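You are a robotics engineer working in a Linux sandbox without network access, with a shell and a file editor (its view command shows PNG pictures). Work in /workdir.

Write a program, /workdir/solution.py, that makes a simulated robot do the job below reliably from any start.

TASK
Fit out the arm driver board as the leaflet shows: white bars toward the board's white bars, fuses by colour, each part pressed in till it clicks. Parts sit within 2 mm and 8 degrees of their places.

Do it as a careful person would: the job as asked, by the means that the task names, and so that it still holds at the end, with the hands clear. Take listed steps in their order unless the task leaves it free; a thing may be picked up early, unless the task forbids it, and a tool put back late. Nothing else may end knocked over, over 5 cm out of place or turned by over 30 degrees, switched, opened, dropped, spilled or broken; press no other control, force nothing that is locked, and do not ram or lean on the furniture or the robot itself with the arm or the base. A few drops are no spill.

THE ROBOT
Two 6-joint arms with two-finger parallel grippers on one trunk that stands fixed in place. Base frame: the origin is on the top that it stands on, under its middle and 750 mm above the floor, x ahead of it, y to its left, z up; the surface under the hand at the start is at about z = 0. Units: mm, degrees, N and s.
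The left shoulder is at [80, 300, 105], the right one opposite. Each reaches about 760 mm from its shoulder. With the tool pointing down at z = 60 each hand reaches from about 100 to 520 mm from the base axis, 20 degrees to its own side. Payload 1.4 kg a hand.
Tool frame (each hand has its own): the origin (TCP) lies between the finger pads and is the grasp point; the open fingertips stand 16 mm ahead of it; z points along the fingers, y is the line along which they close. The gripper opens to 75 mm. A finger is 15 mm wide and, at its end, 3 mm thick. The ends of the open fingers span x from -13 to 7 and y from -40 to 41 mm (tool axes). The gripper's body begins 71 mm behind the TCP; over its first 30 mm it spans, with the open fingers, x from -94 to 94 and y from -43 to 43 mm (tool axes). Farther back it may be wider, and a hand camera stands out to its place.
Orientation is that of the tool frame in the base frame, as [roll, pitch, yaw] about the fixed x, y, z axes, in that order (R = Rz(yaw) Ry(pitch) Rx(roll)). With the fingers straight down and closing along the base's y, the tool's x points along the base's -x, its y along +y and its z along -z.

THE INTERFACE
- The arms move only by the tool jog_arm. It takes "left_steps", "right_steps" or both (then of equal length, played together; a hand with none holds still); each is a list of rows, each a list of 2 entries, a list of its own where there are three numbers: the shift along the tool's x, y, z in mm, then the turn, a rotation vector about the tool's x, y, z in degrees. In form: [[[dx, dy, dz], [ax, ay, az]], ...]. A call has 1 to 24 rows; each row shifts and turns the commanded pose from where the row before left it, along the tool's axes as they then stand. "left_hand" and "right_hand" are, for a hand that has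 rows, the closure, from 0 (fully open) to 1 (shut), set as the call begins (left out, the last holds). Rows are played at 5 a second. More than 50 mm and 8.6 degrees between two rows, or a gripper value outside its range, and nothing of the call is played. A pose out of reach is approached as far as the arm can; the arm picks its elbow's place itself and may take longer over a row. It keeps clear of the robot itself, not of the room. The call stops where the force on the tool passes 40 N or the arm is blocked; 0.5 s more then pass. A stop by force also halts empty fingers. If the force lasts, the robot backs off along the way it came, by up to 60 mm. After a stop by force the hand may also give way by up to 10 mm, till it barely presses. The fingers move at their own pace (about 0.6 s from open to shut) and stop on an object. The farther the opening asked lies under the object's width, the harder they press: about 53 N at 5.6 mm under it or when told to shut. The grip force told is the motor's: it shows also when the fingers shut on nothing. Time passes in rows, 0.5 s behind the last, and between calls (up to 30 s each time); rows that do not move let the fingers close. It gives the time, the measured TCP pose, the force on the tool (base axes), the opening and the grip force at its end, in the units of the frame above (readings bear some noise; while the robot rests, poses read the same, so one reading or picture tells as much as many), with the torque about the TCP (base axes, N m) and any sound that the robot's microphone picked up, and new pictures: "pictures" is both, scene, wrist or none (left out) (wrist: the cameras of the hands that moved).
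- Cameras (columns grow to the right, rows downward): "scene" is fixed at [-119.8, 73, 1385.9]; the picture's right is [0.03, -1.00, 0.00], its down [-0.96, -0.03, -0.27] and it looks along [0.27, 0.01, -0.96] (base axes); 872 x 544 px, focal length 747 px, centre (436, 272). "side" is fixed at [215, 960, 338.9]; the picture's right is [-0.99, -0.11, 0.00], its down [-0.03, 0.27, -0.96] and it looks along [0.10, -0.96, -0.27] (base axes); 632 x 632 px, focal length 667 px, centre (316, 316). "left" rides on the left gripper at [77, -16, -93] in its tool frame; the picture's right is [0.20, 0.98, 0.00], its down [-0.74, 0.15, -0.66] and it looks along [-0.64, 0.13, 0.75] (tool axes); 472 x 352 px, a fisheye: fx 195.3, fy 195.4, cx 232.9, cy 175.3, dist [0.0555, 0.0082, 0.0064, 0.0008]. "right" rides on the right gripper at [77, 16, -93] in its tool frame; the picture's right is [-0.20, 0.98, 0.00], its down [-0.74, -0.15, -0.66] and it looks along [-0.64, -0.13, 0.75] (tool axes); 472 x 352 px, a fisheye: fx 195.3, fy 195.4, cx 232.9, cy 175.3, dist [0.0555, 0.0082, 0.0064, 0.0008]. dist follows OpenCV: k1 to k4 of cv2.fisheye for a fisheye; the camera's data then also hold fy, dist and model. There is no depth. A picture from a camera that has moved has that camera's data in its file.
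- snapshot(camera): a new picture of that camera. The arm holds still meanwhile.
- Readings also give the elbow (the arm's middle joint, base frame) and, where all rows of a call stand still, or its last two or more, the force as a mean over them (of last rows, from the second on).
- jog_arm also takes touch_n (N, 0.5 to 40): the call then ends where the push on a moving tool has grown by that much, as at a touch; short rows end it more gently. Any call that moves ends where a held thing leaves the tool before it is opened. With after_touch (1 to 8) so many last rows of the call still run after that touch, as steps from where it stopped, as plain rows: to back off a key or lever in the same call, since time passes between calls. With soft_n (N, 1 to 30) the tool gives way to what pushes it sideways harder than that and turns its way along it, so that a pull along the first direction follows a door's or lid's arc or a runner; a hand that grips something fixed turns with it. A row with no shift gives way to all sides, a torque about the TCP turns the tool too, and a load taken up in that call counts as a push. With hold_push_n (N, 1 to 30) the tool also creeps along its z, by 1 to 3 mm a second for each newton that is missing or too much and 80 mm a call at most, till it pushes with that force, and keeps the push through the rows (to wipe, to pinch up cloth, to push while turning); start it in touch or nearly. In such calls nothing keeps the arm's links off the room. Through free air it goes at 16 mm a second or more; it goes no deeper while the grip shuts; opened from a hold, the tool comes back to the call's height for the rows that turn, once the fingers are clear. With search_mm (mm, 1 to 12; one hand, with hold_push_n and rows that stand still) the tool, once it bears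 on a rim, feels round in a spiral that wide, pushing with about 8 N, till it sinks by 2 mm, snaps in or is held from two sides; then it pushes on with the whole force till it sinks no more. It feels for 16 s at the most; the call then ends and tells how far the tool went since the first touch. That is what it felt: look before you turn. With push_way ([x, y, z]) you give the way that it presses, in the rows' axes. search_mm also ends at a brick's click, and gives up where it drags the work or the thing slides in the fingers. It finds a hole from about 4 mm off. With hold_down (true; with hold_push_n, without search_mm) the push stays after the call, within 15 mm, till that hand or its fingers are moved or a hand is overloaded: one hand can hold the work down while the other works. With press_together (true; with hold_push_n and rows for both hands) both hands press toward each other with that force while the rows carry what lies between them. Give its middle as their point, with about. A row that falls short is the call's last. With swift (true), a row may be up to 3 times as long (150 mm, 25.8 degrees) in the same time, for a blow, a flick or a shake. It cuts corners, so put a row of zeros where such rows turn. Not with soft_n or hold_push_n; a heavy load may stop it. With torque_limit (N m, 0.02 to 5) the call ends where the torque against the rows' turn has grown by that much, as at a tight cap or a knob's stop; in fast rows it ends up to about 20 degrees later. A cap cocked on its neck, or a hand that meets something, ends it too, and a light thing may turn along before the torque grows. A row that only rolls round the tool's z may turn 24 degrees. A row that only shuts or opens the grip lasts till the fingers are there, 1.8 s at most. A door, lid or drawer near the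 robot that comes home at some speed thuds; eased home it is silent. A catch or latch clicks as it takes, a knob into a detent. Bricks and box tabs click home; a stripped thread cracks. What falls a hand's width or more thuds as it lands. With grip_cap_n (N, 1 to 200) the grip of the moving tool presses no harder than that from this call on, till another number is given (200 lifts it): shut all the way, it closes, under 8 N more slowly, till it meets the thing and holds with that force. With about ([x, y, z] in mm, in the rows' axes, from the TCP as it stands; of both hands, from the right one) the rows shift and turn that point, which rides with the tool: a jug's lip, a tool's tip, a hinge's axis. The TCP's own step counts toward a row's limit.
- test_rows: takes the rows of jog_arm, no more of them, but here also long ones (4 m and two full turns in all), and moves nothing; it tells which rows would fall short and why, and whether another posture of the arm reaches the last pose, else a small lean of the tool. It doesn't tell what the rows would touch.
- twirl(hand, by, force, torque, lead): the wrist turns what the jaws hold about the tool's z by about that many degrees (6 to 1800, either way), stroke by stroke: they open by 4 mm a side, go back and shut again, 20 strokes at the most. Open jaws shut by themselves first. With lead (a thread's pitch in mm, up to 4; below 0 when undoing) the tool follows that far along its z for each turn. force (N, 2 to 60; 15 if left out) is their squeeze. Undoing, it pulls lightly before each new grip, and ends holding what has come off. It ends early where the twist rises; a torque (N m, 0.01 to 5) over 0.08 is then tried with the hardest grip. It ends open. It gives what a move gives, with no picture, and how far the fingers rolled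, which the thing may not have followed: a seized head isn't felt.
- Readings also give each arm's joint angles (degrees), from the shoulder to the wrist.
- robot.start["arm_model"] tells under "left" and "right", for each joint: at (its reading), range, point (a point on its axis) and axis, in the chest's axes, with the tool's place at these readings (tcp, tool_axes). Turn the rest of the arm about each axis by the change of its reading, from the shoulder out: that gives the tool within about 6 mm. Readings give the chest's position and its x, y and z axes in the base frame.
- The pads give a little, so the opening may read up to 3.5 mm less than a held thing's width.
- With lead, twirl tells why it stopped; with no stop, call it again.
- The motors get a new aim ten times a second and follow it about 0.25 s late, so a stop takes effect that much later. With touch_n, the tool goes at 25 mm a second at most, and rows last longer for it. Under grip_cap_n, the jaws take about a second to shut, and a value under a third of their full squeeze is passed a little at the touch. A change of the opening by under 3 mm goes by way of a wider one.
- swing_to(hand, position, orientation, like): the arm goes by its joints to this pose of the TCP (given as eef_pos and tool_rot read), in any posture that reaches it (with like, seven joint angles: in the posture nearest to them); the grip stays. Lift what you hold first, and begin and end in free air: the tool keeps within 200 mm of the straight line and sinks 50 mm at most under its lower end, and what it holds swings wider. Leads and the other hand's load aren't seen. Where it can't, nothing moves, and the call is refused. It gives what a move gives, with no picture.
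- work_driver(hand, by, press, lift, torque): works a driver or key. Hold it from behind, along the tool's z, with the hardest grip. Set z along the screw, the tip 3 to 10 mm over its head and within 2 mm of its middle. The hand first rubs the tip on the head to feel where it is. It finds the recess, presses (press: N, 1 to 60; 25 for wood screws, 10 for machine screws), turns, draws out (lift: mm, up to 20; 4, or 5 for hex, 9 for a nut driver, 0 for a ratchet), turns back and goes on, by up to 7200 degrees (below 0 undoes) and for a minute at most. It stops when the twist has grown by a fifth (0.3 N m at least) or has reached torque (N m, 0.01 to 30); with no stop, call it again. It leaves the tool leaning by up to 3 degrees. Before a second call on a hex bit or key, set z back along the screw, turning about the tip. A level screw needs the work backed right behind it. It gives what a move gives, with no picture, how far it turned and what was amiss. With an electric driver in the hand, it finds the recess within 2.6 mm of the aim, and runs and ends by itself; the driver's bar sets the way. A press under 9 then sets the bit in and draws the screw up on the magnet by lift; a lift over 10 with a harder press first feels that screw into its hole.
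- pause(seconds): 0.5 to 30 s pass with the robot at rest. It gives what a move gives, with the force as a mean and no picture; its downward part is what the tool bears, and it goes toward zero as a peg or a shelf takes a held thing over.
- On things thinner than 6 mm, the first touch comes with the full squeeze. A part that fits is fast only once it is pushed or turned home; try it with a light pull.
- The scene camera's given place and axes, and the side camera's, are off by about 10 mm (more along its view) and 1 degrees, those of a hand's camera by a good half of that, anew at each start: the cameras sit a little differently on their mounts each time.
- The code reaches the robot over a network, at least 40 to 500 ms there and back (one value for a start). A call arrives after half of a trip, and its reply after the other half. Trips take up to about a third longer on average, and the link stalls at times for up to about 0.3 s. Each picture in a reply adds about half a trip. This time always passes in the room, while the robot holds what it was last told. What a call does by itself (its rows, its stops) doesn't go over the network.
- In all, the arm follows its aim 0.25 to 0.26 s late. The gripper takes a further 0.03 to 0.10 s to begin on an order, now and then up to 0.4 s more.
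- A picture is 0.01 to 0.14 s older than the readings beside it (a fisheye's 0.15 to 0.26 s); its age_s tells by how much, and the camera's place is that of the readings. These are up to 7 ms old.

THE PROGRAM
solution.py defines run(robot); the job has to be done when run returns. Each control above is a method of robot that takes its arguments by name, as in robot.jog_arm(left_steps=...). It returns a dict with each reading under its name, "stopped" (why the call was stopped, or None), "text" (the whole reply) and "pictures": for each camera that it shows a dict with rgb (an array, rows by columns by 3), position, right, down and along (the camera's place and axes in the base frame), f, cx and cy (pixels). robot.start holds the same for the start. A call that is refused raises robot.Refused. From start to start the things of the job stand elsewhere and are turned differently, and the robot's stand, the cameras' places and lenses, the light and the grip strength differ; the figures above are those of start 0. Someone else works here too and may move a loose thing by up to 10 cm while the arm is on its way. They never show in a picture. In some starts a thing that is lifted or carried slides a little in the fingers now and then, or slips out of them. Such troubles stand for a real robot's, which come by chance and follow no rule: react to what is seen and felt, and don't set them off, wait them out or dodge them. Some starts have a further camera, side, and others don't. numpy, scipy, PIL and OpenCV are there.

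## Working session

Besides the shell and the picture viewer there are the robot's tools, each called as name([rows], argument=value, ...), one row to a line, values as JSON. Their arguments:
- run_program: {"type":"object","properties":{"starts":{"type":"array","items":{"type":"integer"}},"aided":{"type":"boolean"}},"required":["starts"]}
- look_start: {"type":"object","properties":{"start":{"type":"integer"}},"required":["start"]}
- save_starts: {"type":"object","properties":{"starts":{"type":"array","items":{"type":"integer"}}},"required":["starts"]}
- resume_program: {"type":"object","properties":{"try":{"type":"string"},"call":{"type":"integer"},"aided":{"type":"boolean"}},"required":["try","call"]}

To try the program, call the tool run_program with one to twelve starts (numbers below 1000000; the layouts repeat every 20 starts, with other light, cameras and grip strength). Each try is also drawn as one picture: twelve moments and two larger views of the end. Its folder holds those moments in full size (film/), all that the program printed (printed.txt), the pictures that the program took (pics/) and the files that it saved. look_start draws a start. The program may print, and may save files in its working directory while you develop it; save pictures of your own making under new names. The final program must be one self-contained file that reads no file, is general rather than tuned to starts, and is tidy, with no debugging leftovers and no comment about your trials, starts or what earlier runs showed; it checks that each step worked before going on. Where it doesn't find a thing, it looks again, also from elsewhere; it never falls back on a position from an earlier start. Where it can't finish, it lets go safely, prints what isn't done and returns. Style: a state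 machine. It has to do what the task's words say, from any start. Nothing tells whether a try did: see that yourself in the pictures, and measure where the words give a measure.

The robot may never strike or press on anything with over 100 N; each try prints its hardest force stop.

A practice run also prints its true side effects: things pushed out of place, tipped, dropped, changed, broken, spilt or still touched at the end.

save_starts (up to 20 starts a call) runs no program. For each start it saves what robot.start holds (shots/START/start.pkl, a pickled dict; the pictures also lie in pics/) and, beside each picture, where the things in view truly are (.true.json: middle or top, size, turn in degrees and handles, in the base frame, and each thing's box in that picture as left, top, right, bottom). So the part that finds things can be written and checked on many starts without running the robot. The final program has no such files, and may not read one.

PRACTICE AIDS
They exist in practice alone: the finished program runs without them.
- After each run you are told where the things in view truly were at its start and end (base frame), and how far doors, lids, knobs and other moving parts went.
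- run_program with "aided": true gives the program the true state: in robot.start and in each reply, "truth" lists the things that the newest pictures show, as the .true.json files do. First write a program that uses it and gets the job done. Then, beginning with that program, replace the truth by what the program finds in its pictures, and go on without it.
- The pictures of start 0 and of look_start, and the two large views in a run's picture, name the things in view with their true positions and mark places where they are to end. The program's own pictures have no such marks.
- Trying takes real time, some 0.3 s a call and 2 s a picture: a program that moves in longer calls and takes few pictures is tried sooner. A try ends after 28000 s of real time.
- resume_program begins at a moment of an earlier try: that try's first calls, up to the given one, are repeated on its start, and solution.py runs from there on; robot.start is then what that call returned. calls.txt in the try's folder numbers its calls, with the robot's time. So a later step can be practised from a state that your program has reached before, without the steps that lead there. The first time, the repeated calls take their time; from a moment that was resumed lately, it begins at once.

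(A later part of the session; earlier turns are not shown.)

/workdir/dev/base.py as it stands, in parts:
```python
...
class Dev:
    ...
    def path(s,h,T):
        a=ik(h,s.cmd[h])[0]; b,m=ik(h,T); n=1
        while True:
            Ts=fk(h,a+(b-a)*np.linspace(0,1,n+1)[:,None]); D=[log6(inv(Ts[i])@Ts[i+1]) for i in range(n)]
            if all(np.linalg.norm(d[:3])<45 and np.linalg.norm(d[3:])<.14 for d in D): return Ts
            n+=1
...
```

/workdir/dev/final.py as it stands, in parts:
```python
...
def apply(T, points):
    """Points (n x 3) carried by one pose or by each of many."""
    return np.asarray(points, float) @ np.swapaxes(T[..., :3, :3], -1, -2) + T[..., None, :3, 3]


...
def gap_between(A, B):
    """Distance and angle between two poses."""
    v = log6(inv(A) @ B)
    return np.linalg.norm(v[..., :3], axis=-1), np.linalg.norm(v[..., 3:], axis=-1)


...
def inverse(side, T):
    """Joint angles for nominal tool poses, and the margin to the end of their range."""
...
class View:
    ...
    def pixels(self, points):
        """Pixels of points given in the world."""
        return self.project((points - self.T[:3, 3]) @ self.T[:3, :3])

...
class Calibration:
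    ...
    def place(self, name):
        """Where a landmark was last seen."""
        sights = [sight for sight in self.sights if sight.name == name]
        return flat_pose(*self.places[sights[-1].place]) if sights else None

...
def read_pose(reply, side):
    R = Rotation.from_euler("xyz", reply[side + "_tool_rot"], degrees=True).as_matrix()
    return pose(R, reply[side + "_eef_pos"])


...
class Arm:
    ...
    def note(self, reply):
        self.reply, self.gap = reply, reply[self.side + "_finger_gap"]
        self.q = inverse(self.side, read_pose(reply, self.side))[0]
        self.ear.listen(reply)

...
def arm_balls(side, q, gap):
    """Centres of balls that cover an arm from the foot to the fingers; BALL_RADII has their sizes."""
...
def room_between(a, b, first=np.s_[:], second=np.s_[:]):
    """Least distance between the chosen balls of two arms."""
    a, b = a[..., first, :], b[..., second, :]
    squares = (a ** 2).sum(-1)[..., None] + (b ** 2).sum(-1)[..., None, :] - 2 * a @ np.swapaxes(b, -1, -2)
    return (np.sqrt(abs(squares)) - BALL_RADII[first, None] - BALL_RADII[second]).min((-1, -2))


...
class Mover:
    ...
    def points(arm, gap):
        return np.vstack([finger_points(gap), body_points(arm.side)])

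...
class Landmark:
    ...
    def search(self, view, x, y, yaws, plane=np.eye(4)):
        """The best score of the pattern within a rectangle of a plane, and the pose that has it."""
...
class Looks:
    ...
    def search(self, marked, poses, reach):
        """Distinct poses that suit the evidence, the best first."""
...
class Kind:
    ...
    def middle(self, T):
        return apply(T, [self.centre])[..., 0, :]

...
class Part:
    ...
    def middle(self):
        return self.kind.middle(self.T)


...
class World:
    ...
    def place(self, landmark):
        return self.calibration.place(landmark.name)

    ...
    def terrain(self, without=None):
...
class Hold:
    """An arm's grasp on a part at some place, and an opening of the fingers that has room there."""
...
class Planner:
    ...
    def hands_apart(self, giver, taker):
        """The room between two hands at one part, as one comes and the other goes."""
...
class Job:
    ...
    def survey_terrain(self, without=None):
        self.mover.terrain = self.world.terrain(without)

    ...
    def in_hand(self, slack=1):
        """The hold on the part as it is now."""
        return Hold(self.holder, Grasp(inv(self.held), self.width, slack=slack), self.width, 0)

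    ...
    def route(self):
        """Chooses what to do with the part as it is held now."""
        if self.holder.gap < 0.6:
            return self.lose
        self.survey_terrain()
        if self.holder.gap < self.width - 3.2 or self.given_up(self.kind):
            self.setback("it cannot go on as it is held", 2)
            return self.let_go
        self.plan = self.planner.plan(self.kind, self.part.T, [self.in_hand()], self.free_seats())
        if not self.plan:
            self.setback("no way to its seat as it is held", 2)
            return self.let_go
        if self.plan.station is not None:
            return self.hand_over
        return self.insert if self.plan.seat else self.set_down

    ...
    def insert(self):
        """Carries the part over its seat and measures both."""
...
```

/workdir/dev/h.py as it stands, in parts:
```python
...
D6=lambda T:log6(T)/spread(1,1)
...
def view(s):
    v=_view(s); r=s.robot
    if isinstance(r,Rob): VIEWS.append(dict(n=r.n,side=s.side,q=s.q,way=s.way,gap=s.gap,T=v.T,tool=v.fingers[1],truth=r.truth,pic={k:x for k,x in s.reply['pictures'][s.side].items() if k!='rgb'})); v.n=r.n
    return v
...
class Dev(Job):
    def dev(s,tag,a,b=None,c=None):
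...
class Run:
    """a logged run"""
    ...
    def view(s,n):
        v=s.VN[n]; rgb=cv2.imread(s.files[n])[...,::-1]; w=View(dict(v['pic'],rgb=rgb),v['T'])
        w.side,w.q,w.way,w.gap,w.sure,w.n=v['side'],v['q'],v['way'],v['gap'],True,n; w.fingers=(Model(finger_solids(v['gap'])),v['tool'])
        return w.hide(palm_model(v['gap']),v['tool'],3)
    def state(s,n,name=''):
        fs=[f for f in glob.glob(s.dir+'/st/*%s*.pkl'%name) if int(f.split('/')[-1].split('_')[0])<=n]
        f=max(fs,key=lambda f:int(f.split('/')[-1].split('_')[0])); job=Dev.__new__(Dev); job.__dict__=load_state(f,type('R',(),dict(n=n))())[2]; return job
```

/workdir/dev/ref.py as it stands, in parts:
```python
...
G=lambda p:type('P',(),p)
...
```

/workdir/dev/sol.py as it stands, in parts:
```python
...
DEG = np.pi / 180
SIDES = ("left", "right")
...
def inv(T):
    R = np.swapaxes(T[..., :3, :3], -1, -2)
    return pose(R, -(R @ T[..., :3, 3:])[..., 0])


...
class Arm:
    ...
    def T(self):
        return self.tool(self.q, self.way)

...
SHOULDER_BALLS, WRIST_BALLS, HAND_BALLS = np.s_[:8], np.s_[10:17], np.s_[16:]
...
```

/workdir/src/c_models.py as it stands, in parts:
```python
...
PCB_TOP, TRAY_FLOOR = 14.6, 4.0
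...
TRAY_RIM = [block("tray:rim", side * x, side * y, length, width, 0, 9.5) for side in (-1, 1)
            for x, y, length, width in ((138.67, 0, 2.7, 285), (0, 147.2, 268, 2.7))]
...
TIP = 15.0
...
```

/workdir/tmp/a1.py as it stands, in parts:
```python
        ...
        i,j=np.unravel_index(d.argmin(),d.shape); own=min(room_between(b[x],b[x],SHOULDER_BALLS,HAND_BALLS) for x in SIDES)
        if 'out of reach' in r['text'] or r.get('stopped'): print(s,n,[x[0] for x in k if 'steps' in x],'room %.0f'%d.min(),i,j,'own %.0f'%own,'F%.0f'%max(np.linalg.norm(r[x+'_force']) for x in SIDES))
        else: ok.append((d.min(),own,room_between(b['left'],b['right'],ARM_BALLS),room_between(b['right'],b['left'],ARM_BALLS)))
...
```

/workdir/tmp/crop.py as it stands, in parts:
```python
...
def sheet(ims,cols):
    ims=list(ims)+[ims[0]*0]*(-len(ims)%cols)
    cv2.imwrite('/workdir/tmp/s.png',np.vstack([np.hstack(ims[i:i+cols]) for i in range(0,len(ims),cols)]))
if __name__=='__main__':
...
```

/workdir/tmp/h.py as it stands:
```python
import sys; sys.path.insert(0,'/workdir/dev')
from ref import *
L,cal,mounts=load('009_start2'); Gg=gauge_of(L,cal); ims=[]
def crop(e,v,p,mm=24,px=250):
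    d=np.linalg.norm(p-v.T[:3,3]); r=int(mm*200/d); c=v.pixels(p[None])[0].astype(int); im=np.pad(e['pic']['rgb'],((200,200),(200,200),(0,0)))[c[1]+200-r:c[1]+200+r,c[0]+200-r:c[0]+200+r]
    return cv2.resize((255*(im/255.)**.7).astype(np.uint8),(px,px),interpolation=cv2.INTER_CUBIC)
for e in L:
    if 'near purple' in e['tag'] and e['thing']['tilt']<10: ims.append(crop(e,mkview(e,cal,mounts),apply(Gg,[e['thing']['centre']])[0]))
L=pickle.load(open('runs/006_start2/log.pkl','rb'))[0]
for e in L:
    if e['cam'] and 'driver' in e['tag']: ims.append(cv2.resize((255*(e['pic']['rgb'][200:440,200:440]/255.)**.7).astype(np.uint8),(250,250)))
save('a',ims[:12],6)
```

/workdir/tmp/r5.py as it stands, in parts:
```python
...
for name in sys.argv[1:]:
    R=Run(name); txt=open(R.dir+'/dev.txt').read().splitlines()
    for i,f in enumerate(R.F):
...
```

```bash
cd /workdir; export OMP_NUM_THREADS=1 OPENBLAS_NUM_THREADS=1; grep -n "^FINGER" -A14 src/c_models.py; cat > tmp/r7.py <<'E'
import sys; sys.path.insert(0,'dev')
from h import *
import re
for d in sorted(glob.glob('runs/02[23]_start*')):
    name=d[5:]; R=Run(name); txt=open(R.dir+'/dev.txt').read().splitlines(); TR={t[0]:t for t in R.trace}
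    hs=[int(l[1:].split()[0]) for l in txt if '] hand_over' in l]
    for i,f in enumerate(R.F):
        if f[1]=='offered' and R.F[i-1][1]=='offered':
            n=f[0]; n0=max(h for h in hs if h<n); j=R.state(n0,'route'); v=R.VN[n]; k=KINDS[f[2]]
            line=[l for l in txt[[l.startswith('[%d '%n0) and 'hand_over' in l for l in txt].index(True)-1:][:1]][0]
            m=re.search(r'\| [lr] w(\d+) g7 c\S+ p\[(.*?)\] z\[(.*?)\]$',line); w=int(m.group(1)); p=np.array(m.group(2).split(),float); z=np.array(m.group(3).split(),float)
            at=[l for l in txt if ' at d' in l and int(l.split()[0])>n][:1]
            if not at: continue
            na=int(at[0].split()[0]); taker=[a for a in j.arms if a.side==v['side']][0]; giver=j.holder
            tool=lambda a,n:a.tool(inverse(a.side,read_pose(TR[n][3],a.side))[0])
            g=min(k.grasps,key=lambda g:gap_between(f[3]@g.T,tool(taker,na))[1]*50+np.linalg.norm(g.T[:3,3]-p)+abs(g.width-w))
            room=j.planner.hands_apart(j.in_hand(),Hold(taker,g,0,0)); G=inv(j.held)
            push=apply(inv(tool(giver,n))@tool(giver,na),[(0,0,TIP)])[0]-(0,0,TIP)
            grip=[l for l in txt if ' grip gap' in l and int(l.split()[0])==na+1]
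            print(name[2:].replace('_start','/'),n,f[2][:6].ljust(6),'room %4.1f'%room,'gx',G[:3,0].round(1),'tip',apply(G,[(0,0,TIP)])[0].round(),'t',apply(g.T,[(0,0,TIP)])[0].round(),'push %4.1f'%np.linalg.norm(push),'at',D6(inv(tool(taker,na))@f[3]@g.T)[:3].round(1),grip[0].split()[3] if grip else '--')
E
python3 tmp/r7.py > tmp/r7.txt; grep -c . tmp/r7.txt; grep ' fu\| f \|yellow' tmp/r7.txt | cut -c1-150 | sed 's/  */ /g'
```

```text
152:FINGER = ((13.8, -6.0, 5.85, 0, 2, 2.75), (-7.2, -24.4, 5.4, 0.3, 5, 6.5), (-24, -40.5, 5.9, 1.8, 8, 11.7),
153-          (-39, -57.8, 5.6, 2.5, 13, 18.6), (-55, -88, 7.7, 2.7, 17, 22.1))
154-
155-
156-def finger_solids(gap):
157-    return [(f"finger:{side}{k}",
158-             np.array([(x, side * (gap / 2 + y), z) for z, low, high, inner, thin, thick in FINGER[k:k + 2]
159-                       for x, y in ((low, inner), (high, inner), (high, thick), (low, thin))]))
160-            for side in (-1, 1) for k in range(len(FINGER) - 1)]
161-
162-
163-def palm_model(gap):
164-    """What else of the gripper shows in its own camera."""
165-    roots = [box("finger", (-88, 9), (side * gap / 2, side * (gap / 2 + 23)), (-72, -54)) for side in (-1, 1)]
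166-    return Model(roots + [box("finger", (-94, 13), (y, y + 31), (-85, -67)) for y in (-62, -31, 0, 31)])
98
2/13 217 red fu room 1.5 gx [ 0. -0. 1.] tip [ 0. -1. 8.] t [-1. 0. 12.] push 0.4 at [-1.5 2.3 -1.3] 4.3
2/13 270 blue f room 3.3 gx [-0.1 -0.1 1. ] tip [0. 4. 5.] t [ 0. 0. 12.] push 0.7 at [-1.4 -1.4 2.2] 4.2
2/13 325 yellow room 2.3 gx [0. 0. 1.] tip [-0. -4. 7.] t [ 0. 0. 12.] push 0.7 at [ 0.6 -0.3 -1.3] 4.3
2/14 229 red fu room 1.8 gx [ 0. -0.3 1. ] tip [1. 1. 8.] t [ 0. 0. 12.] push 0.5 at [-0.7 -2.3 1.4] 4.2
2/14 286 blue f room 1.7 gx [ 0. -0. 1.] tip [ 0. -2. 9.] t [-1. 0. 12.] push 0.7 at [-1.7 1.2 1.3] 4.5
2/14 353 yellow room 3.0 gx [0. 0. 1.] tip [ 0. -1. 5.] t [ 1. 0. 12.] push 0.4 at [ 1.3 -1.2 0.4] 4.5
2/15 243 red fu room 2.0 gx [-0. -0. 1.] tip [-0. -1. 8.] t [-0. 0. 12.] push 1.6 at [-1.3 1.1 0.7] 4.7
2/15 278 blue f room 2.7 gx [-0. -0. 1.] tip [ 0. -2. 7.] t [-0. 0. 12.] push 0.8 at [-1.5 1.4 0.1] 4.3
2/15 329 yellow room 2.6 gx [0. 0.1 1. ] tip [ 0. -2. 8.] t [ 0. 0. 12.] push 0.4 at [-0.7 -1.1 0.8] 4.3
2/21 325 red fu room 2.0 gx [ 0. -0. 1.] tip [0. 1. 9.] t [ 0. 0. 10.] push 0.8 at [-0.1 0.4 2.6] 4.3
2/21 380 blue f room 2.5 gx [-0. 0. 1.] tip [0. 2. 7.] t [ 0. 0. 12.] push 1.0 at [1.8 0.1 1.9] 4.3
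2/21 418 yellow room 1.9 gx [0. 0. 1.] tip [0. 1. 8.] t [ 1. 0. 12.] push 1.0 at [-0.9 0.7 2. ] 4.3
2/3 273 red fu room 0.8 gx [ 0. -0.2 -1. ] tip [-0. -2. 9.] t [-0. 0. 12.] push 2.5 at [-2.2 0.1 4.6] --
2/3 286 red fu room 0.8 gx [-0. -0.3 -1. ] tip [-0. -2. 9.] t [ 0. 0. 12.] push 8.5 at [-3. -0.6 2.9] --
2/3 301 red fu room 0.5 gx [-0. -0.3 -1. ] tip [-0. -2. 10.] t [ 0. 0. 12.] push 3.4 at [-2.1 0.6 4. ] 4.0
2/3 369 blue f room 1.7 gx [-0. -0. 1.] tip [-0. 4. 8.] t [-0. 0. 10.] push 5.5 at [-2.2 -2. 1.9] 4.0
2/3 455 yellow room 2.8 gx [-0. -0.5 -0.9] tip [-0. 0. 6.] t [ 0. 0. 12.] push 0.8 at [-1.2 0.1 1.5] 4.0
2/5 380 red fu room 1.8 gx [-0.1 0. 1. ] tip [-0. -2. 6.] t [ 1. 0. 12.] push 0.2 at [-1.2 -1.4 0.3] 4.4
2/5 429 blue f room 0.8 gx [ 0. -0.2 1. ] tip [-0. -0. 9.] t [ 1. 0. 12.] push 1.0 at [-1.7 -1. 0.3] 4.4
2/5 479 yellow room 1.7 gx [-0. -0. 1.] tip [0. 3. 9.] t [-1. 0. 12.] push 0.5 at [ 1. -1.6 1.1] 4.4
2/7 261 red fu room 2.7 gx [ 0. -0.1 1. ] tip [ 0. -2. 7.] t [ 0. 0. 12.] push 0.3 at [-1.1 -0.3 0.8] 4.4
2/7 307 blue f room 0.2 gx [0. 0.3 1. ] tip [-0. 1. 7.] t [ 1. 0. 10.] push 3.3 at [-2.9 0.4 1.4] 4.4
2/7 372 yellow room 2.6 gx [-0. 0. 1.] tip [-0. 2. 7.] t [-0. 0. 12.] push 0.9 at [ 0.5 -1.7 -0.2] 4.4
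3/20 182 red fu room 0.7 gx [ 0. -0. 1.] tip [-0. -1. 14.] t [-0. 0. 12.] push 8.7 at [-3. 3.4 0.2] --
3/20 200 red fu room 0.8 gx [ 0. -0. 1.] tip [-0. -1. 14.] t [-0. 0. 12.] push 3.1 at [0.4 2.4 2.7] 4.2
3/20 269 blue f room 2.0 gx [-0.1 0. 1. ] tip [0. 2. 8.] t [ 1. 0. 12.] push 3.5 at [0.2 0.6 0.2] 4.2
3/20 310 yellow room 1.6 gx [-0. -0.5 -0.9] tip [-0. -0. 10.] t [ 0. 0. 12.] push 6.6 at [-3.3 -1.2 1.5] 4.2
3/22 246 red fu room 3.4 gx [ 0. -0. 1.] tip [ 1. -1. 7.] t [ 0. 0. 12.] push 1.1 at [-0.9 1.6 -1.6] 4.4
3/22 297 blue f room 2.1 gx [-0. -0.5 -0.9] tip [0. 3. 9.] t [-1. 0. 12.] push 1.1 at [-5.3 1.4 4.2] --
3/22 315 blue f room 1.9 gx [-0. -0.5 -0.9] tip [ 0. 2. 10.] t [-1. 0. 12.] push 2.6 at [-1.9 2.6 1. ] 4.2
3/22 368 yellow room 2.9 gx [-0. 0.5 -0.9] tip [ 0. -0. 6.] t [ 1. 0. 12.] push 0.8 at [-0.5 -1.3 0.7] 4.4
3/24 284 red fu room 2.6 gx [-0. 0. 1.] tip [-0. 2. 6.] t [-0. 0. 12.] push 0.9 at [-2.8 -0.8 0.9] 4.2
3/24 338 blue f room 2.0 gx [ 0. -0. 1.] tip [ 0. -4. 7.] t [-1. 0. 12.] push 1.4 at [-1.2 3.8 -0.3] 4.5
3/24 395 yellow room 2.1 gx [-0. -0. 1.] tip [ 0. -2. 8.] t [ 1. 0. 12.] push 0.8 at [ 0.4 -1.5 0.1] 4.2
3/26 227 red fu room 2.5 gx [0. 0. 1.] tip [0. 1. 7.] t [ 0. 0. 12.] push 1.5 at [-1.6 0.7 -0.3] 4.3
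3/26 269 blue f room 3.6 gx [-0.1 0.5 -0.8] tip [-0. -1. 4.] t [ 0. 0. 12.] push 0.5 at [-2.6 2.4 1. ] 4.2
3/26 318 yellow room 2.5 gx [-0. -0. 1.] tip [ 0. -3. 7.] t [-0. 0. 12.] push 1.2 at [1.3 1. 0.2] 4.4
3/27 220 red fu room 1.8 gx [-0. 0. 1.] tip [-0. -2. 8.] t [-0. 0. 10.] push 3.3 at [-1.5 1.8 2.7] 4.3
3/27 269 blue f room 2.3 gx [ 0.2 -0. 1. ] tip [-1. -3. 4.] t [ 0. 0. 12.] push 4.6 at [-3.5 1.5 3.6] --
3/27 282 blue f room 2.4 gx [ 0.2 -0. 1. ] tip [-1. -3. 4.] t [ 0. 0. 12.] push 0.5 at [0.1 0.3 0.5] 4.3
3/27 336 yellow room 2.1 gx [ 0. -0. 1.] tip [-0. -0. 8.] t [ 1. 0. 12.] push 1.0 at [2. 1.5 0.2] 4.3
3/29 282 red fu room 1.5 gx [0. 0. 1.] tip [ 1. -1. 9.] t [-1. 0. 12.] push 0.5 at [-1.6 -1.4 0.4] 4.3
3/29 319 blue f room 2.1 gx [-0. -0. 1.] tip [-0. -1. 8.] t [ 1. 0. 12.] push 0.6 at [-2. 0.1 -0.1] 4.4
3/29 371 yellow room 1.7 gx [ 0. -0. 1.] tip [-1. -0. 9.] t [ 1. 0. 12.] push 0.2 at [-2.4 -2.4 -0.5] 4.4
3/32 237 red fu room 0.5 gx [ 0. -0.2 -1. ] tip [ 0. 1. 10.] t [ 0. 0. 12.] push 12.4 at [-2.4 -1.4 3.3] --
3/32 253 red fu room 0.2 gx [ 0. -0.1 -1. ] tip [ 0. 1. 10.] t [ 0. 0. 12.] push 11.2 at [-0.3 1.2 0.9] 0.0
3/32 271 red fu room 0.1 gx [ 0. -0.1 -1. ] tip [ 0. 1. 11.] t [ 0. 0. 12.] push 10.9 at [-1.9 0.4 2. ] 0.0
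3/32 285 red fu room 0.1 gx [ 0. -0.1 -1. ] tip [ 0. 0. 11.] t [-0. 0. 12.] push 10.0 at [0.6 0.9 1.9] 0.0
3/32 300 red fu room 0.1 gx [-0. -0.1 -1. ] tip [-0. 1. 11.] t [ 0. 0. 12.] push 11.4 at [-1.2 0.4 1.9] 0.0
3/32 313 red fu room 0.0 gx [-0. -0.1 -1. ] tip [ 0. 1. 11.] t [ 0. 0. 12.] push 9.1 at [-2.8 -1.2 2.7] 0.0
3/32 328 red fu room 0.2 gx [-0. -0.2 -1. ] tip [ 0. 0. 12.] t [ 0. 0. 12.] push 12.8 at [-0.6 -0.5 0.6] 0.0
3/32 338 red fu room 0.3 gx [-0. -0.1 -1. ] tip [ 0. -0. 11.] t [ 0. 0. 12.] push 10.9 at [-1.3 -1. 1.4] 0.0
3/32 411 blue f room 2.6 gx [ 0. -0.5 -0.8] tip [0. 3. 8.] t [ 0. 0. 12.] push 4.0 at [-2.5 -1.3 1.1] 0.0
3/32 427 blue f room 2.2 gx [-0. -0.5 -0.9] tip [-0. 3. 7.] t [-1. 0. 12.] push 0.9 at [-1.5 0.1 0.4] 4.2
3/32 487 yellow room 2.6 gx [ 0. -0. 1.] tip [0. 1. 7.] t [ 0. 0. 12.] push 1.8 at [-6.8 1.1 3.7] --
3/32 501 yellow room 2.1 gx [0. 0. 1.] tip [ 0. -0. 8.] t [-1. 0. 12.] push 0.5 at [-0.8 -0.3 -0.1] 4.4
3/32 545 red fu room 2.7 gx [-0. -0. 1.] tip [-0. 0. 8.] t [-0. 0. 12.] push 1.3 at [ 0.6 -3.5 0.3] 4.4
3/33 248 red fu room 1.8 gx [ 0. -0. 1.] tip [ 0. -1. 9.] t [-1. 0. 12.] push 0.4 at [-1.8 0.6 -1.5] 4.4
3/33 297 blue f room 2.6 gx [ 0. -0.1 1. ] tip [-0. -2. 6.] t [ 0. 0. 12.] push 0.5 at [-1.4 0.4 -1.5] 4.4
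3/33 349 yellow room 2.6 gx [-0.1 0. 1. ] tip [ 0. -3. 6.] t [-1. 0. 12.] push 0.4 at [-0.2 1. -1.5] 4.4
3/35 243 red fu room 0.4 gx [-0. -0.5 -0.9] tip [ 0. 0. 14.] t [ 0. 0. 12.] push 5.9 at [-3.3 -3.3 3.8] --
3/35 255 red fu room 0.1 gx [-0. -0.5 -0.9] tip [ 0. 1. 14.] t [ 0. 0. 10.] push 10.4 at [-0.6 -2.5 2.3] 0.0
3/35 267 red fu room 0.1 gx [-0. -0.5 -0.9] tip [ 0. 1. 14.] t [ 0. 0. 10.] push 11.1 at [-4.3 -4. 2.2] --
3/35 282 red fu room 0.4 gx [-0. -0.5 -0.9] tip [ 1. 1. 14.] t [ 0. 0. 12.] push 9.7 at [-3.1 -2.6 1.5] 0.0
3/35 295 red fu room 0.4 gx [-0. -0.5 -0.9] tip [ 1. 1. 14.] t [ 0. 0. 12.] push 8.3 at [-2.5 -1.6 1.1] 0.0
3/35 308 red fu room 0.4 gx [-0. -0.5 -0.9] tip [ 1. 1. 14.] t [ 0. 0. 12.] push 1.2 at [-0.4 -1. -0.5] 4.2
3/35 346 blue f room 2.4 gx [0. 0. 1.] tip [0. 2. 8.] t [ 0. 0. 12.] push 0.7 at [-1.3 0.2 -0.7] 4.4
3/35 422 yellow room 1.8 gx [-0. 0.1 1. ] tip [-0. -2. 9.] t [-0. 0. 10.] push 0.2 at [ 0.1 1.9 -1.5] 4.4
3/37 250 red fu room 2.9 gx [-0. 0. 1.] tip [1. 0. 6.] t [ 0. 0. 12.] push 0.5 at [ 0.1 0.9 -0.6] 4.4
3/37 289 blue f room 1.8 gx [-0. -0.1 1. ] tip [-0. -1. 7.] t [-0. 0. 10.] push 2.5 at [-0.5 2.2 1.3] 4.2
3/37 323 yellow room 1.9 gx [0. 0.1 1. ] tip [-0. -0. 11.] t [-0. 0. 12.] push 5.0 at [-3.2 3.2 1.2] 4.2
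```

```bash
cd /workdir; grep -v ' fu\| f \|yellow' tmp/r7.txt | cut -c1-150 | sed 's/  */ /g; s/gx.*push/push/' | paste - - ; for x in 22:297 32:487 24:222 24:238; do awk -v n=${x#*:} '$1==n{p=1} p{print; c++} /\*\*/{if(p)exit}' runs/023_start${x%:*}/dev.txt | cut -c1-100 | sed 's/  */ /g' | tr '\n' ';'; echo; done
```

```text
2/13 458 relay room 3.5 push 1.0 at [-3.2 4. 0.2] --	2/13 467 relay room 3.3 push 6.9 at [-2.6 0.7 -0.1] 14.8
2/13 623 relay room 3.9 push 0.7 at [2. 0.5 1.5] 23.8	2/15 410 relay room 3.0 push 0.9 at [-3.4 0.3 -0.7] 14.9
2/15 492 relay room 3.6 push 2.3 at [-0.6 0.3 -0.3] 14.9	2/5 158 driver room 0.9 push 10.1 at [-2. -0.1 1.8] 0.0
2/5 175 driver room 2.4 push 0.8 at [-0.4 -4.3 0.6] 16.3	2/5 268 driver room 5.3 push 0.9 at [0.2 1.2 0.8] 16.4
2/7 471 plug room 3.3 push 0.8 at [ 1.1 -0.9 -1.1] 12.9	2/7 622 relay room 3.4 push 0.3 at [-0.8 1. -0.6] 15.0
2/9 245 driver room 4.9 push 1.5 at [-3.5 0.2 3.3] 16.5	3/20 368 plug room 3.0 push 0.6 at [-0.1 0.7 -0.3] 13.0
3/20 434 relay room 2.8 push 0.8 at [0.7 2.1 0.1] 15.1	3/22 176 driver room 3.1 push 1.7 at [-2.5 -2.8 0.9] 16.5
3/24 509 relay room 3.0 push 0.5 at [-0.1 -1.8 -0.4] 15.1	3/27 441 relay room 3.0 push 0.8 at [ 0.7 -1. -1. ] 15.1
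3/29 236 driver room 3.4 push 0.5 at [-1.9 2. -0.3] 16.1	3/29 407 plug room 2.8 push 1.1 at [-1.4 -1.9 0. ] 13.2
3/29 463 plug room 3.0 push 4.0 at [0.2 0.7 0.3] 12.8	3/29 507 relay room 2.7 push 0.8 at [0.3 1.5 1.1] 15.1
3/32 184 driver room 3.1 push 1.7 at [-1.2 0.9 1.8] 16.8	3/32 654 relay room 3.4 push 0.6 at [-1.7 -0.7 -1.2] 15.1
3/33 442 relay room 3.6 push 0.8 at [-0.2 2.5 -1.8] 15.0	3/35 514 relay room 3.3 push 1.0 at [-0.3 1.8 1.4] 22.1
3/35 547 relay room 3.6 push 0.3 at [-0.2 -1. -0.4] 15.1	3/37 197 driver room 3.7 push 0.9 at [ 3.1 -1.5 0.3] 16.1
3/37 454 relay room 4.5 push 0.9 at [ 1.2 -1.9 0.1] 15.1	
 297 offered d[-0.27 0.46 0.68 -1.91 3.15 1.43] ag 0.62 ex 234 sup 0.44 merit 310; trim [-5.44 -1.06 5.72]; trim [1.55 3.37 0.58]; trim [ 4.12 3.2 -0.26]; trim [ 1.22 1.37 -0.59]; trim [ 1.6 0.58 -0.53]; trim [ 1.17 0.11 -0.5 ]; trim [ 0.59 -0.67 -0.62]; 306 at d[ 5.74 -1.66 -3.93 -3.75 -2.74 -4.43]; ** 306 the fingers did not get to their place;
 487 offered d[ 1.48 -0.66 -1.42 -2.95 -1.55 0.5 ] ag 0.58 ex 149 sup 0.48 merit 249; trim [2.96 5.91 0.03]; trim [2.23 2.09 0.4 ]; trim [1.48 0.43 0.36]; trim [ 0.66 -0.65 0.34]; 493 at d[ 6.84 -0.95 -3.83 3.88 0.95 0.65]; ** 493 the fingers did not get to their place;
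```

```bash
cd /workdir; show(){ awk -v a=$2 -v b=$3 '/^\[/{n=substr($1,2)+0} n>=a&&n<=b' runs/023_start$1/dev.txt | grep -v 'twins\|^\[.*\(choose\|decide\|hover\|pick\|locate\)' | cut -c1-135 | sed 's/ cpu.*M\]/]/; s/  */ /g; s/ag [0-9.]* ex [-0-9]* //'; }; show 35 170 222; echo; show 24 213 262
```

```text
[170 514s] press driver
 170 aim [-0. -0.] left [ 0.42 -0.24 0.3 ]
 ! 171 heard : snap
 171 push offset [-1.77 -1.56 -5.55 -3.42 1.03 -0.43] force [0.8, -0.4, 20.3]
[172 521s] release driver
 174 pinned d[-1.22 -1.82 -0.29 -0.35 0.3 -0.55] sup 0.52 merit 19730
 175 pinned d[ 1.4 1.25 -1.57 -0.04 0.43 -0.71] sup 0.54 merit 10479
 175 seated d[ 0.53 0.05 0. -2.02 -0.93 -1.12] sup 0.58 merit 1109
 reverse merit 77
 measure red fuse [ 223.73 -220.04 4.97] sup 0.66 merit 545 col 0.13 tilt 86 rivals 0
 measure yellow fuse [ 167.58 -172.75 2.12] sup 0.49 merit 651 col 0.17 tilt 86 rivals 0
 measure blue fuse [ 252.31 -293.96 5.92] sup 0.73 merit 727 col 0.43 tilt 86 rivals 0
 plan 12.0 down[198. 67.] | r w19 g8 c3.5 p[-6. 13. 9.] z[ 0.5 -0.9 0. ] | r w19 g12 c1.7 p[-6. 13. 9.] z[ 0.5 -0.9 0. ]
 179 hover d[-0.36 -0.58 0.13 -0.32 0.39 -0.76] sup 0.43 merit 446
 trim [-0.75 0.4 0.24]
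 182 at d[-1.05 0.41 -4.37 -0.14 -0.68 -0.1 ]
 ** 182 the fingers did not get to their place
 measure red fuse [ 222.57 -220.6 7.34] sup 0.63 merit 623 col 0.40 tilt 86 rivals 3
 measure red fuse [ 222.21 -220.55 7. ] sup 0.65 merit 629 col 0.39 tilt 88 rivals 0
 measure yellow fuse [ 168.41 -172.53 2.92] sup 0.66 merit 681 col 0.59 tilt 85 rivals 4
 measure blue fuse [ 250.29 -293.63 5.62] sup 0.79 merit 902 col 0.59 tilt 85 rivals 0
 plan 13.0 down[ 253. -251.] | r w19 g12 c4.5 p[-6. 13. 9.] z[ 0.5 -0.9 0. ] | r w19 g12 c1.7 p[-6. 13. 9.] z[ 0.5 -0.9 0. ]
 189 hover d[-0.27 -0.09 -0.05 -1.17 -0.38 -0.48] sup 0.57 merit 583
 trim [0.17 0.31 0.33]
 192 at d[-0.35 1.08 -3.23 -0.09 0.03 0.4 ]
 193 grip gap 12.5 of 18.8
 ** 193 the fingers stopped at 12.5 mm, not at 18.8 mm
 measure red fuse [ 218.2 -223.84 5.41] sup 0.72 merit 890 col 0.56 tilt 84 rivals 0
 measure blue fuse [ 246.74 -290.5 6.43] sup 0.67 merit 844 col 0.55 tilt 86 rivals 0
 plan 15.1 down[ 151. -102.] | r w19 g5 c6.2 p[ 6. -13. 9.] z[-0.5 0.9 0. ] | r w19 g12 c1.7 p[ 6. -13. 9.] z[-0.5 0.9 0. ]
 198 hover d[ 1.03 0.24 0.35 -0.01 0.21 -0.49] sup 0.39 merit 368
 trim [-0.47 -0.28 0.11]
 201 at d[ 0.98 1.04 -2.95 -0.31 -0.13 -0.12]
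 202 grip gap 11.4 of 18.8
 ** 202 the fingers stopped at 11.4 mm, not at 18.8 mm
 measure red fuse [ 214.09 -225.03 4.81] sup 0.64 merit 670 col 0.33 tilt 87 rivals 0
 measure yellow fuse [ 167.74 -173.63 3.2 ] sup 0.61 merit 861 col 0.92 tilt 84 rivals 0
 measure blue fuse [ 241.44 -289.32 5.08] sup 0.80 merit 759 col 0.47 tilt 86 rivals 8
 plan 14.2 down[194. -13.] | r w19 g5 c6.2 p[-3. 14. 9.] z[ 0.3 -1. 0. ] | r w19 g12 c1.2 p[-3. 14. 9.] z[ 0.3 -1. 0. ]
 207 hover d[-0.08 -1.17 -0.71 -1.89 0.27 1. ] sup 0.83 merit 871
 trim [-3.78 -0.15 0.05]
 trim [-3.9 -0.09 0.16]
 trim [-3.49 -0.26 0.14]
 trim [-3.48 -0.25 0.17]
 trim [-3.47 -0.39 0.27]
 trim [-3.34 -0.38 0.27]
 trim [-3.47 -0.39 0.27]
 trim [-3.36 -0.28 0.28]
 218 at d[ 0.87 0.74 -6.24 0.06 0.27 0.36]
 ** 218 the fingers did not get to their place
 measure red fuse [ 212.1 -224.81 5.81] sup 0.80 merit 996 col 0.49 tilt 89 rivals 0
 measure blue fuse [ 240.33 -286.93 6.6 ] sup 0.72 merit 692 col 0.62 tilt 87 rivals 6
[222 669s] drag red fuse
 ** 222 it cannot be taken where it lies
 trim [ 0.16 -0.26 0.24]

 plan 7.9 hand[193. 80. 142.] | r w18 g5 c2.2 p[ 0. 14. 9.] z[ 0. -1. 0.] | l w4 g7 c1.1 p[-4. 0. 25.] z[ 0.3 0. -1. ]
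 216 hover d[-0.06 -1.1 -0.99 0.46 0.64 -0.48] sup 0.80 merit 772
 trim [-4.96 -0.25 -0.41]
 trim [-5.22 -0.33 -0.2 ]
 trim [-5.2 -0.16 -0.2 ]
 trim [-5.19 -0.45 -0.2 ]
 trim [-5.21 -0.21 -0.19]
 trim [-5.15 -0.35 -0.19]
 trim [-5.07 -0.65 -0.29]
 trim [-5.06 -1. -0.39]
 227 at d[ 1.08 -0.96 -7.81 0.89 0.93 -0.22]
 ** 227 the fingers did not get to their place
 measure red fuse [ 229.08 -426.64 5.29] sup 0.71 merit 857 col 0.38 tilt 89 rivals 0
 measure blue fuse [ 155.81 -481.15 -0.06] sup 0.95 merit 1002 col 0.69 tilt 84 rivals 4
 plan 7.9 hand[208. 86. 313.] | r w18 g8 c1.9 p[ 0. 14. 5.] z[ 0. -1. 0.3] | l w4 g7 c1.4 p[-4. 0. 27.] z[ 0.3 0. -1. ]
 232 hover d[ 0.65 -0.21 -1.67 -0.88 -0.8 0.72] sup 0.45 merit 657
 trim [-3.15 0.24 0.58]
 trim [-3.33 0.41 0.58]
 trim [-3.2 0.85 0.69]
 trim [-3.07 0.67 0.68]
 trim [-3.29 0.37 0.53]
 trim [-3.18 0.32 0.53]
 trim [-2.91 0.76 0.74]
 trim [-3.3 0.18 0.53]
 243 at d[-1.84 0.05 -7.05 -0.71 0.41 0.89]
 ** 243 the fingers did not get to their place
 measure red fuse [ 228.58 -426.86 5.85] sup 0.68 merit 749 col 0.51 tilt 88 rivals 0
 measure blue fuse [ 156.64 -479.97 1.16] sup 0.91 merit 1065 col 0.78 tilt 84 rivals 5
 plan 8.9 hand[323. 28. 109.] | r w18 g8 c2.8 p[ 0. 14. 11.] z[ 0. -1. -0.3] | l w4 g7 c1.4 p[ 4. 0. 27.] z[-0.3 0. -1. ]
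 248 hover d[ 0.78 -1.58 -1.4 -0.46 -0.25 0.26] sup 0.80 merit 702
 trim [-0.33 -1.08 -0.09]
 trim [-0.32 -1.66 -0.13]
 trim [-0.34 -1.53 -0.13]
 trim [-0.45 -1.34 -0.12]
 254 at d[ 0.27 2.32 -6.03 -1.29 0.43 0.19]
 ** 254 the fingers did not get to their place
 measure red fuse [ 228.73 -426.54 5.04] sup 0.66 merit 839 col 0.30 tilt 92 rivals 0
 measure blue fuse [ 157.2 -477.81 3.01] sup 0.90 merit 838 col 0.85 tilt 86 rivals 5
 plan 8.9 hand[258. 28. 182.] | r w18 g8 c2.4 p[ 0. -14. 13.] z[0. 1. 0.] | l w4 g7 c1.4 p[ 4. 0. 27.] z[-0.3 0. -1. ]
 259 hover d[ 0.74 1.18 -0.65 1.46 -0.36 -0.08] sup 0.76 merit 671
 trim [ 0.75 0.27 -0.11]
 262 at d[-0.56 2. -0.2 -0.43 -0.04 -0.18]
 263 grip gap 17.9 of 18.4
 264 held d[-0.27 0.24 -2.77 0.83 0.36 -0.7 ] sup 0.61 merit 397
```

```bash
cd /workdir; export OMP_NUM_THREADS=1 OPENBLAS_NUM_THREADS=1; cat > tmp/r6.py <<'E'
import sys; sys.path.insert(0,'dev')
from h import *
R=Run(sys.argv[1]); a,b=map(int,sys.argv[2:4]); side=sys.argv[4]
j=R.state(a,'decide'); j.survey_terrain(j.part); arm=j.arms[SIDES.index(side)]
for n,name,k,r in R.trace:
    if a<=n<=b:
        q=inverse(side,read_pose(r,side))[0]; t=arm.tool(q); B=arm_balls(side,q,r[side+'_finger_gap'])
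        print(n,'tip',apply(t,[(0,0,TIP)])[0].round(1),'F',np.round(r[side+'_force']),'q',(q/DEG).round(1),'own %.0f'%room_between(B,B,SHOULDER_BALLS,HAND_BALLS), 'room',np.round(j.mover.terrain.room(t,j.mover.points(arm,r[side+'_finger_gap'])),1), len(k.get(side+'_steps',[])))
E
python3 tmp/r6.py 023_start24 216 229 right; python3 tmp/r6.py 023_start24 248 255 right;  python3 tmp/r6.py 023_start35 179 183 right; python3 tmp/r6.py 023_start35 207 219 right | sed -n '1,4p;11,20p'
```

```text
216 tip [ 227.7 -428.    49.2] F [ 3. -2.  2.] q [-50.5  -9.8  37.6 -27.4   2.1 -69. ] own 91 room [38.  43.6] 12
217 tip [ 226.2 -425.8   20.7] F [ 0. -0.  2.] q [-50.5  -8.   43.  -34.3   2.1 -68.5] own 84 room [ 9.6 15.1] 3
218 tip [ 226.4 -426.3   12.4] F [ 1. -2.  8.] q [-50.6  -8.   45.  -37.2   2.2 -68. ] own 83 room [1.9 6.8] 3
219 tip [ 226.5 -426.2   12.5] F [ 0. -1.  7.] q [-50.9  -8.1  45.  -37.3   2.5 -68. ] own 83 room [2.  6.9] 4
220 tip [ 226.4 -426.3   12.6] F [ 1. -2.  7.] q [-51.   -8.1  45.1 -37.3   2.6 -67.8] own 83 room [2.  6.9] 4
221 tip [ 226.7 -426.1   12.6] F [-1. -0.  6.] q [-51.   -8.1  45.1 -37.3   2.7 -67.8] own 83 room [2.  6.9] 4
222 tip [ 226.5 -426.3   12.6] F [ 0. -1.  7.] q [-51.2  -8.   45.  -37.3   2.8 -67.7] own 83 room [2.  6.9] 4
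223 tip [ 226.6 -426.2   12.5] F [-1. -0.  7.] q [-51.1  -8.1  45.1 -37.4   2.8 -67.7] own 83 room [1.9 6.8] 4
224 tip [ 226.8 -426.    12.5] F [ 1. -1.  8.] q [-51.1  -8.1  45.1 -37.4   2.8 -67.7] own 83 room [2.  6.8] 4
225 tip [ 227.  -425.7   12.5] F [-1. -1.  8.] q [-51.   -8.1  45.1 -37.4   2.8 -67.7] own 83 room [2.  6.8] 4
226 tip [ 227.4 -425.7   12.5] F [-1. -1.  7.] q [-50.9  -8.   45.1 -37.4   2.8 -67.8] own 83 room [3.  6.8] 4
227 tip [ 226.9 -426.    11.6] F [-2.  1. 12.] q [-51.   -6.4  44.  -36.4   2.7 -67.8] own 85 room [1.6 5.8] 10
228 tip [ 226.9 -426.    11.7] F [-1.  0. 11.] q [-50.9  -6.3  43.9 -36.4   2.7 -67.7] own 85 room [1.7 5.9] 3
229 tip [ 223.3 -428.3   55.8] F [ 0.  2. -3.] q [-51.4  -9.5  36.  -25.    2.2 -66.9] own 92 room [44.6 50. ] 6
248 tip [ 234.8 -419.6   48.1] F [0. 1. 2.] q [-34.5 -10.9  37.2 -25.3 -13.1 -85.3] own 92 room [37.3 41.4] 12
249 tip [ 231.8 -425.3   22.9] F [1. 1. 2.] q [-36.8  -9.2  41.8 -32.2 -12.7 -82.9] own 88 room [13.7 16.2] 3
250 tip [ 229.2 -429.8   11. ] F [ 3. -1.  3.] q [-38.4  -9.4  44.8 -36.5 -12.4 -81.2] own 86 room [2.8 4.7] 3
251 tip [ 228.8 -430.3   11. ] F [ 3. -1.  3.] q [-38.5  -9.6  45.  -36.7 -12.5 -81.2] own 85 room [1.7 4.7] 4
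252 tip [ 228.7 -430.4   11. ] F [ 3. -1.  3.] q [-38.5  -9.6  45.  -36.7 -12.5 -81.1] own 85 room [1.7 4.7] 4
253 tip [ 228.6 -430.5   11.2] F [ 5. -0.  2.] q [-38.5 -10.1  45.3 -36.9 -12.6 -81.1] own 85 room [1.8 5. ] 4
254 tip [ 228.9 -430.1   10. ] F [-2.  2. 11.] q [-38.5  -9.3  45.  -36.8 -12.5 -81.2] own 86 room [2.6 3.7] 7
255 tip [ 228.9 -430.1   10. ] F [-2.  1. 12.] q [-38.5  -9.3  45.  -36.8 -12.5 -81.2] own 86 room [2.6 3.7] 3
179 tip [ 243.3 -230.6   45.5] F [-4.  1. -0.] q [  4.4  19.2  19.4 -11.9  12.1 -16.3] own 67 room [21.4 37.3] 16
180 tip [ 230.3 -223.6   23.3] F [ 4. -2. -0.] q [  6.   18.8  25.5 -18.1  12.7 -17.8] own 69 room [ 8.1 15.1] 3
181 tip [ 223.9 -219.4   10.7] F [ 4.  0. -0.] q [  7.   17.4  29.6 -22.9  13.2 -18.5] own 66 room [2.6 2.3] 3
182 tip [ 224.8 -220.2    9. ] F [ 0. -0.  8.] q [  6.9  18.6  28.9 -22.5  13.  -18.4] own 67 room [3.3 0.8] 11
183 tip [ 224.7 -220.2    9. ] F [ 1. -1.  7.] q [  6.9  18.6  28.9 -22.5  13.  -18.4] own 67 room [3.3 0.8] 3
207 tip [ 224.2 -231.3   48.6] F [-3. -0. -2.] q [  5.    1.1  32.8 -20.9   9.  -28.6] own 73 room [39.5 41.6] 20
208 tip [ 215.8 -228.5   22.4] F [0. 1. 2.] q [  4.7   2.5  38.5 -27.4  10.8 -27.3] own 66 room [11.5 14.9] 3
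209 tip [ 213.4 -224.2   12.5] F [ 4. -2.  2.] q [  5.5   1.5  41.6 -31.3  11.2 -28.4] own 63 room [3.1 4.8] 3
210 tip [ 213.3 -224.1   12.5] F [ 2. -2.  2.] q [  5.5   1.5  41.6 -31.3  11.3 -28.5] own 63 room [3.1 4.9] 4
217 tip [ 213.9 -223.8   12.2] F [ 2. -0.  4.] q [  5.6   1.3  41.8 -31.6  11.2 -28.7] own 63 room [3.  4.6] 4
218 tip [ 214.  -224.6   11. ] F [ 0. -1. 11.] q [  5.4   3.3  40.6 -30.6  11.2 -28.6] own 66 room [2.7 3.5] 11
219 tip [ 214.  -224.6   11. ] F [ 1. -1.  9.] q [  5.4   3.3  40.6 -30.6  11.2 -28.6] own 66 room [2.7 3.5] 3
```

```bash
cd /workdir; export OMP_NUM_THREADS=1 OPENBLAS_NUM_THREADS=1; grep -n "def fuse_tray_solids" -B22 -A14 src/c_models.py; cat > tmp/r8.py <<'E'
import sys; sys.path.insert(0,'dev')
from h import *
def wire(im,v,A,solids,T,col):
    for cs in solids:
        p=v.pixels(apply(T,cs))*A[0,0]+A[:,2]
        for i in range(len(cs)):
            for j in range(i):
                if len(cs)==8 and (abs(cs[i]-cs[j])>1e-6).sum()==1: cv2.line(im,tuple((p[i]*16).astype(int)),tuple((p[j]*16).astype(int)),col,1,cv2.LINE_AA,4)
ims=[]
for a in sys.argv[1:]:
    name,n=a.split(':'); n=int(n); R=Run(name); j=R.state(n,'decide'); v=R.view(n); f=[f for f in R.F if f[0]==n][0]; k=KINDS[f[2]]
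    m=v.pixels(k.middle(f[3])); s=62; size=400; kk=size/(2*s); A=np.array([[kk,0,-kk*(m[0]-s)],[0,kk,-kk*(m[1]-s)]])
    im=cv2.warpAffine((np.clip(v.image,0,1)**.7*255).astype(np.uint8),A,(size,size),flags=cv2.INTER_CUBIC)[...,::-1].copy()
    for t in j.world.trays: wire(im,v,A,t.model.solids,j.world.place(t),(0,255,0))
    wire(im,v,A,k.model.solids,f[3],(255,255,0)); cv2.putText(im,a[9:],(2,12),0,.45,(0,255,255)); ims.append(im)
ims+=[ims[0]*0]*(-len(ims)%3)
cv2.imwrite('tmp/s.png',np.vstack([np.hstack(ims[i:i+3]) for i in range(0,len(ims),3)]))
E
python3 tmp/r8.py 023_start24:216 023_start24:232 023_start24:248 023_start35:179 023_start35:189 023_start35:207
```

```text
104-    return solids
105-
106-
107-def fuse_solids(colour):
108-    return [block(colour, 0, 0, 18.4, 4, 6.6, 16.8), block(colour + ":cap", 0, 0, 19.2, 5.1, 16.8, 18.8),
109-            mark(colour + ":rough", (-4, 4), (-2.1, 2.1), 18.8), *(block("steel", x, 0, 5.6, 0.9, 0, 6.6) for x in (-4.6, 4.6))]
110-
111-
112-def holder(x, y, length, width, top, slots, turned=False):
113-    """A block in a tray; slots are (x, y, length, width)."""
114-    solids = [block("pink", 0, 0, length, width, TRAY_FLOOR, top)] + [block("shade", *s, top, top + 0.1) for s in slots]
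115-    return moved(flat_pose(x, y, turned * np.pi / 2), solids)
116-
117-
118-def modules_tray_solids():
119-    solids = holder(-26.03, 75.36, 27, 29.9, 11.9, [(0, y, 21.1, 2.3) for y in (-11.1, 11.1)])
120-    solids += holder(65.8, 74.47, 53.9, 26.1, 11.9, [(0, y, 48.2, 2.3) for y in (-9.05, 9.05)])
121-    for x, y in itertools.product((-17.98, 66.29), (-89.32, -9.39)):
122-        solids += holder(x, y, 29.2, 33.8, 11.9, [(x, 0, 2.3, 28.7) for x in (-10.55, 10.55)], x > 0 and y < -50)
123-    return solids
124-
125-
126:def fuse_tray_solids():
127-    solids = []
128-    for x in (-71.8, 8):
129-        solids += holder(x, 71.86, 25.4, 19, 14.5, [(-6.7, 0, 2.6, 7.5), (5.4, 0, 8.4, 2.6)], x > 0)
130-        solids.append(block("shade:well", x, -5.85, 19.6, 8.2, TRAY_FLOOR, TRAY_FLOOR + 0.1))
131-        for side in (-1, 1):
132-            solids += holder(x + side * 11.4, -5.85, 3.2, 13.6, 13.6, []) + holder(x, side * 5.45 - 5.85, 19.6, 2.7, 13.6, [])
133-    for x in (-76.7, -12.28, 52.14):
134-        solids += holder(x, -82.16, 23.7, 11, 13.6, [(x, 0, 6.8, 2.2) for x in (-4.6, 4.6)])
135-    return solids
136-
137-
138-TRAY_BOTTOM = block("tray", 0, 0, 274.7, 291.7, 0, TRAY_FLOOR)
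139-TRAY_RIM = [block("tray:rim", side * x, side * y, length, width, 0, 9.5) for side in (-1, 1)
140-            for x, y, length, width in ((138.67, 0, 2.7, 285), (0, 147.2, 268, 2.7))]
```

View /workdir/tmp/s.png

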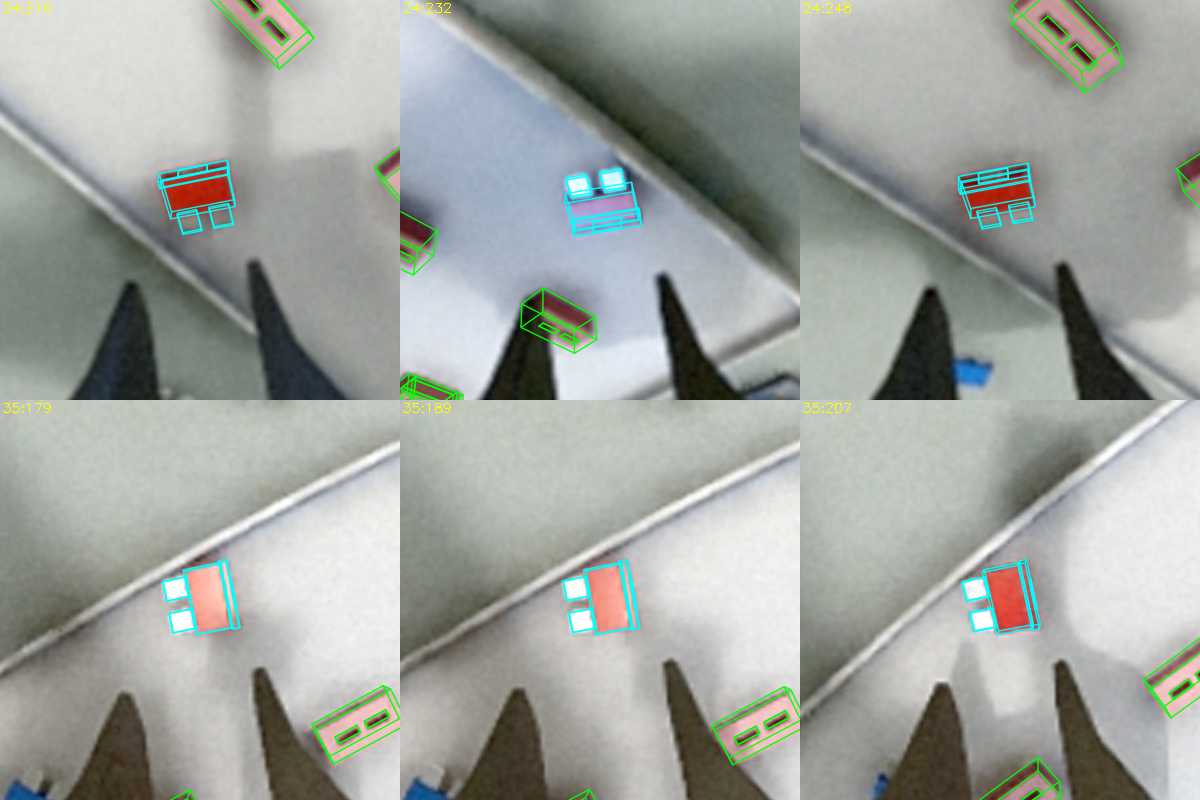

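```bash
cd /workdir; export OMP_NUM_THREADS=1 OPENBLAS_NUM_THREADS=1; sed -n 138,150p src/c_models.py; python3 - <<'E'
import re
s=open('tmp/r8.py').read()
s=s.replace("    wire(im,v,A,k.model","""    for t in j.world.trays:
        for c in [c for _,c in TRAY_RIM]:
            top=c[c[:,2]>1]
            for a_ in range(4):
                for b_ in range(a_):
                    if np.linalg.norm(top[a_]-top[b_])>100 and (abs(top[a_]-top[b_])>1e-6).sum()==1:
                        for z,col in ((0,(0,0,255)),(TRAY_FLOOR-top[0,2],(255,0,0))):
                            p=v.pixels(apply(j.world.place(t),np.linspace(top[a_],top[b_],60)+(0,0,z)))*kk+A[:,2]; cv2.polylines(im,[(p*16).astype(np.int32)],False,col,1,cv2.LINE_AA,4)
    wire(im,v,A,k.model""").replace("s=62","s=40")
open('tmp/r8.py','w').write(s)
E
python3 tmp/r8.py 023_start24:216 023_start24:232 023_start24:248 023_start35:179 023_start35:189 023_start35:207
```

```text
TRAY_BOTTOM = block("tray", 0, 0, 274.7, 291.7, 0, TRAY_FLOOR)
TRAY_RIM = [block("tray:rim", side * x, side * y, length, width, 0, 9.5) for side in (-1, 1)
            for x, y, length, width in ((138.67, 0, 2.7, 285), (0, 147.2, 268, 2.7))]
TRAY_CARD = block("paper", 0, 147.7, 91.6, 2, TRAY_FLOOR, 40.5)


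# The leaflet's green pictures, x along its lower edge and y up its slope, and the slices that cover its stand.
LEAFLET_PICTURES = ((-152, 196, 80, 45), (-52, 196, 80, 45), (48, 193, 80, 48), (157, 200, 84, 76),
                    (-155, 65, 94, 85), (-58, 55, 90, 80), (49, 74, 80, 46), (150, 69, 90, 67))
LEAFLET_SLOPE = pose(rot(0, 60 * DEG))
LEAFLET_SLICES = [box("paper", (-218, 218), (y - 8, 200), (0, min(1.73 * y + 14, 270)))[1] for y in range(0, 156, 6)]

# Sections of a finger: z, the two ends in x, the inner face, the outer face at the low and at the high x.
```

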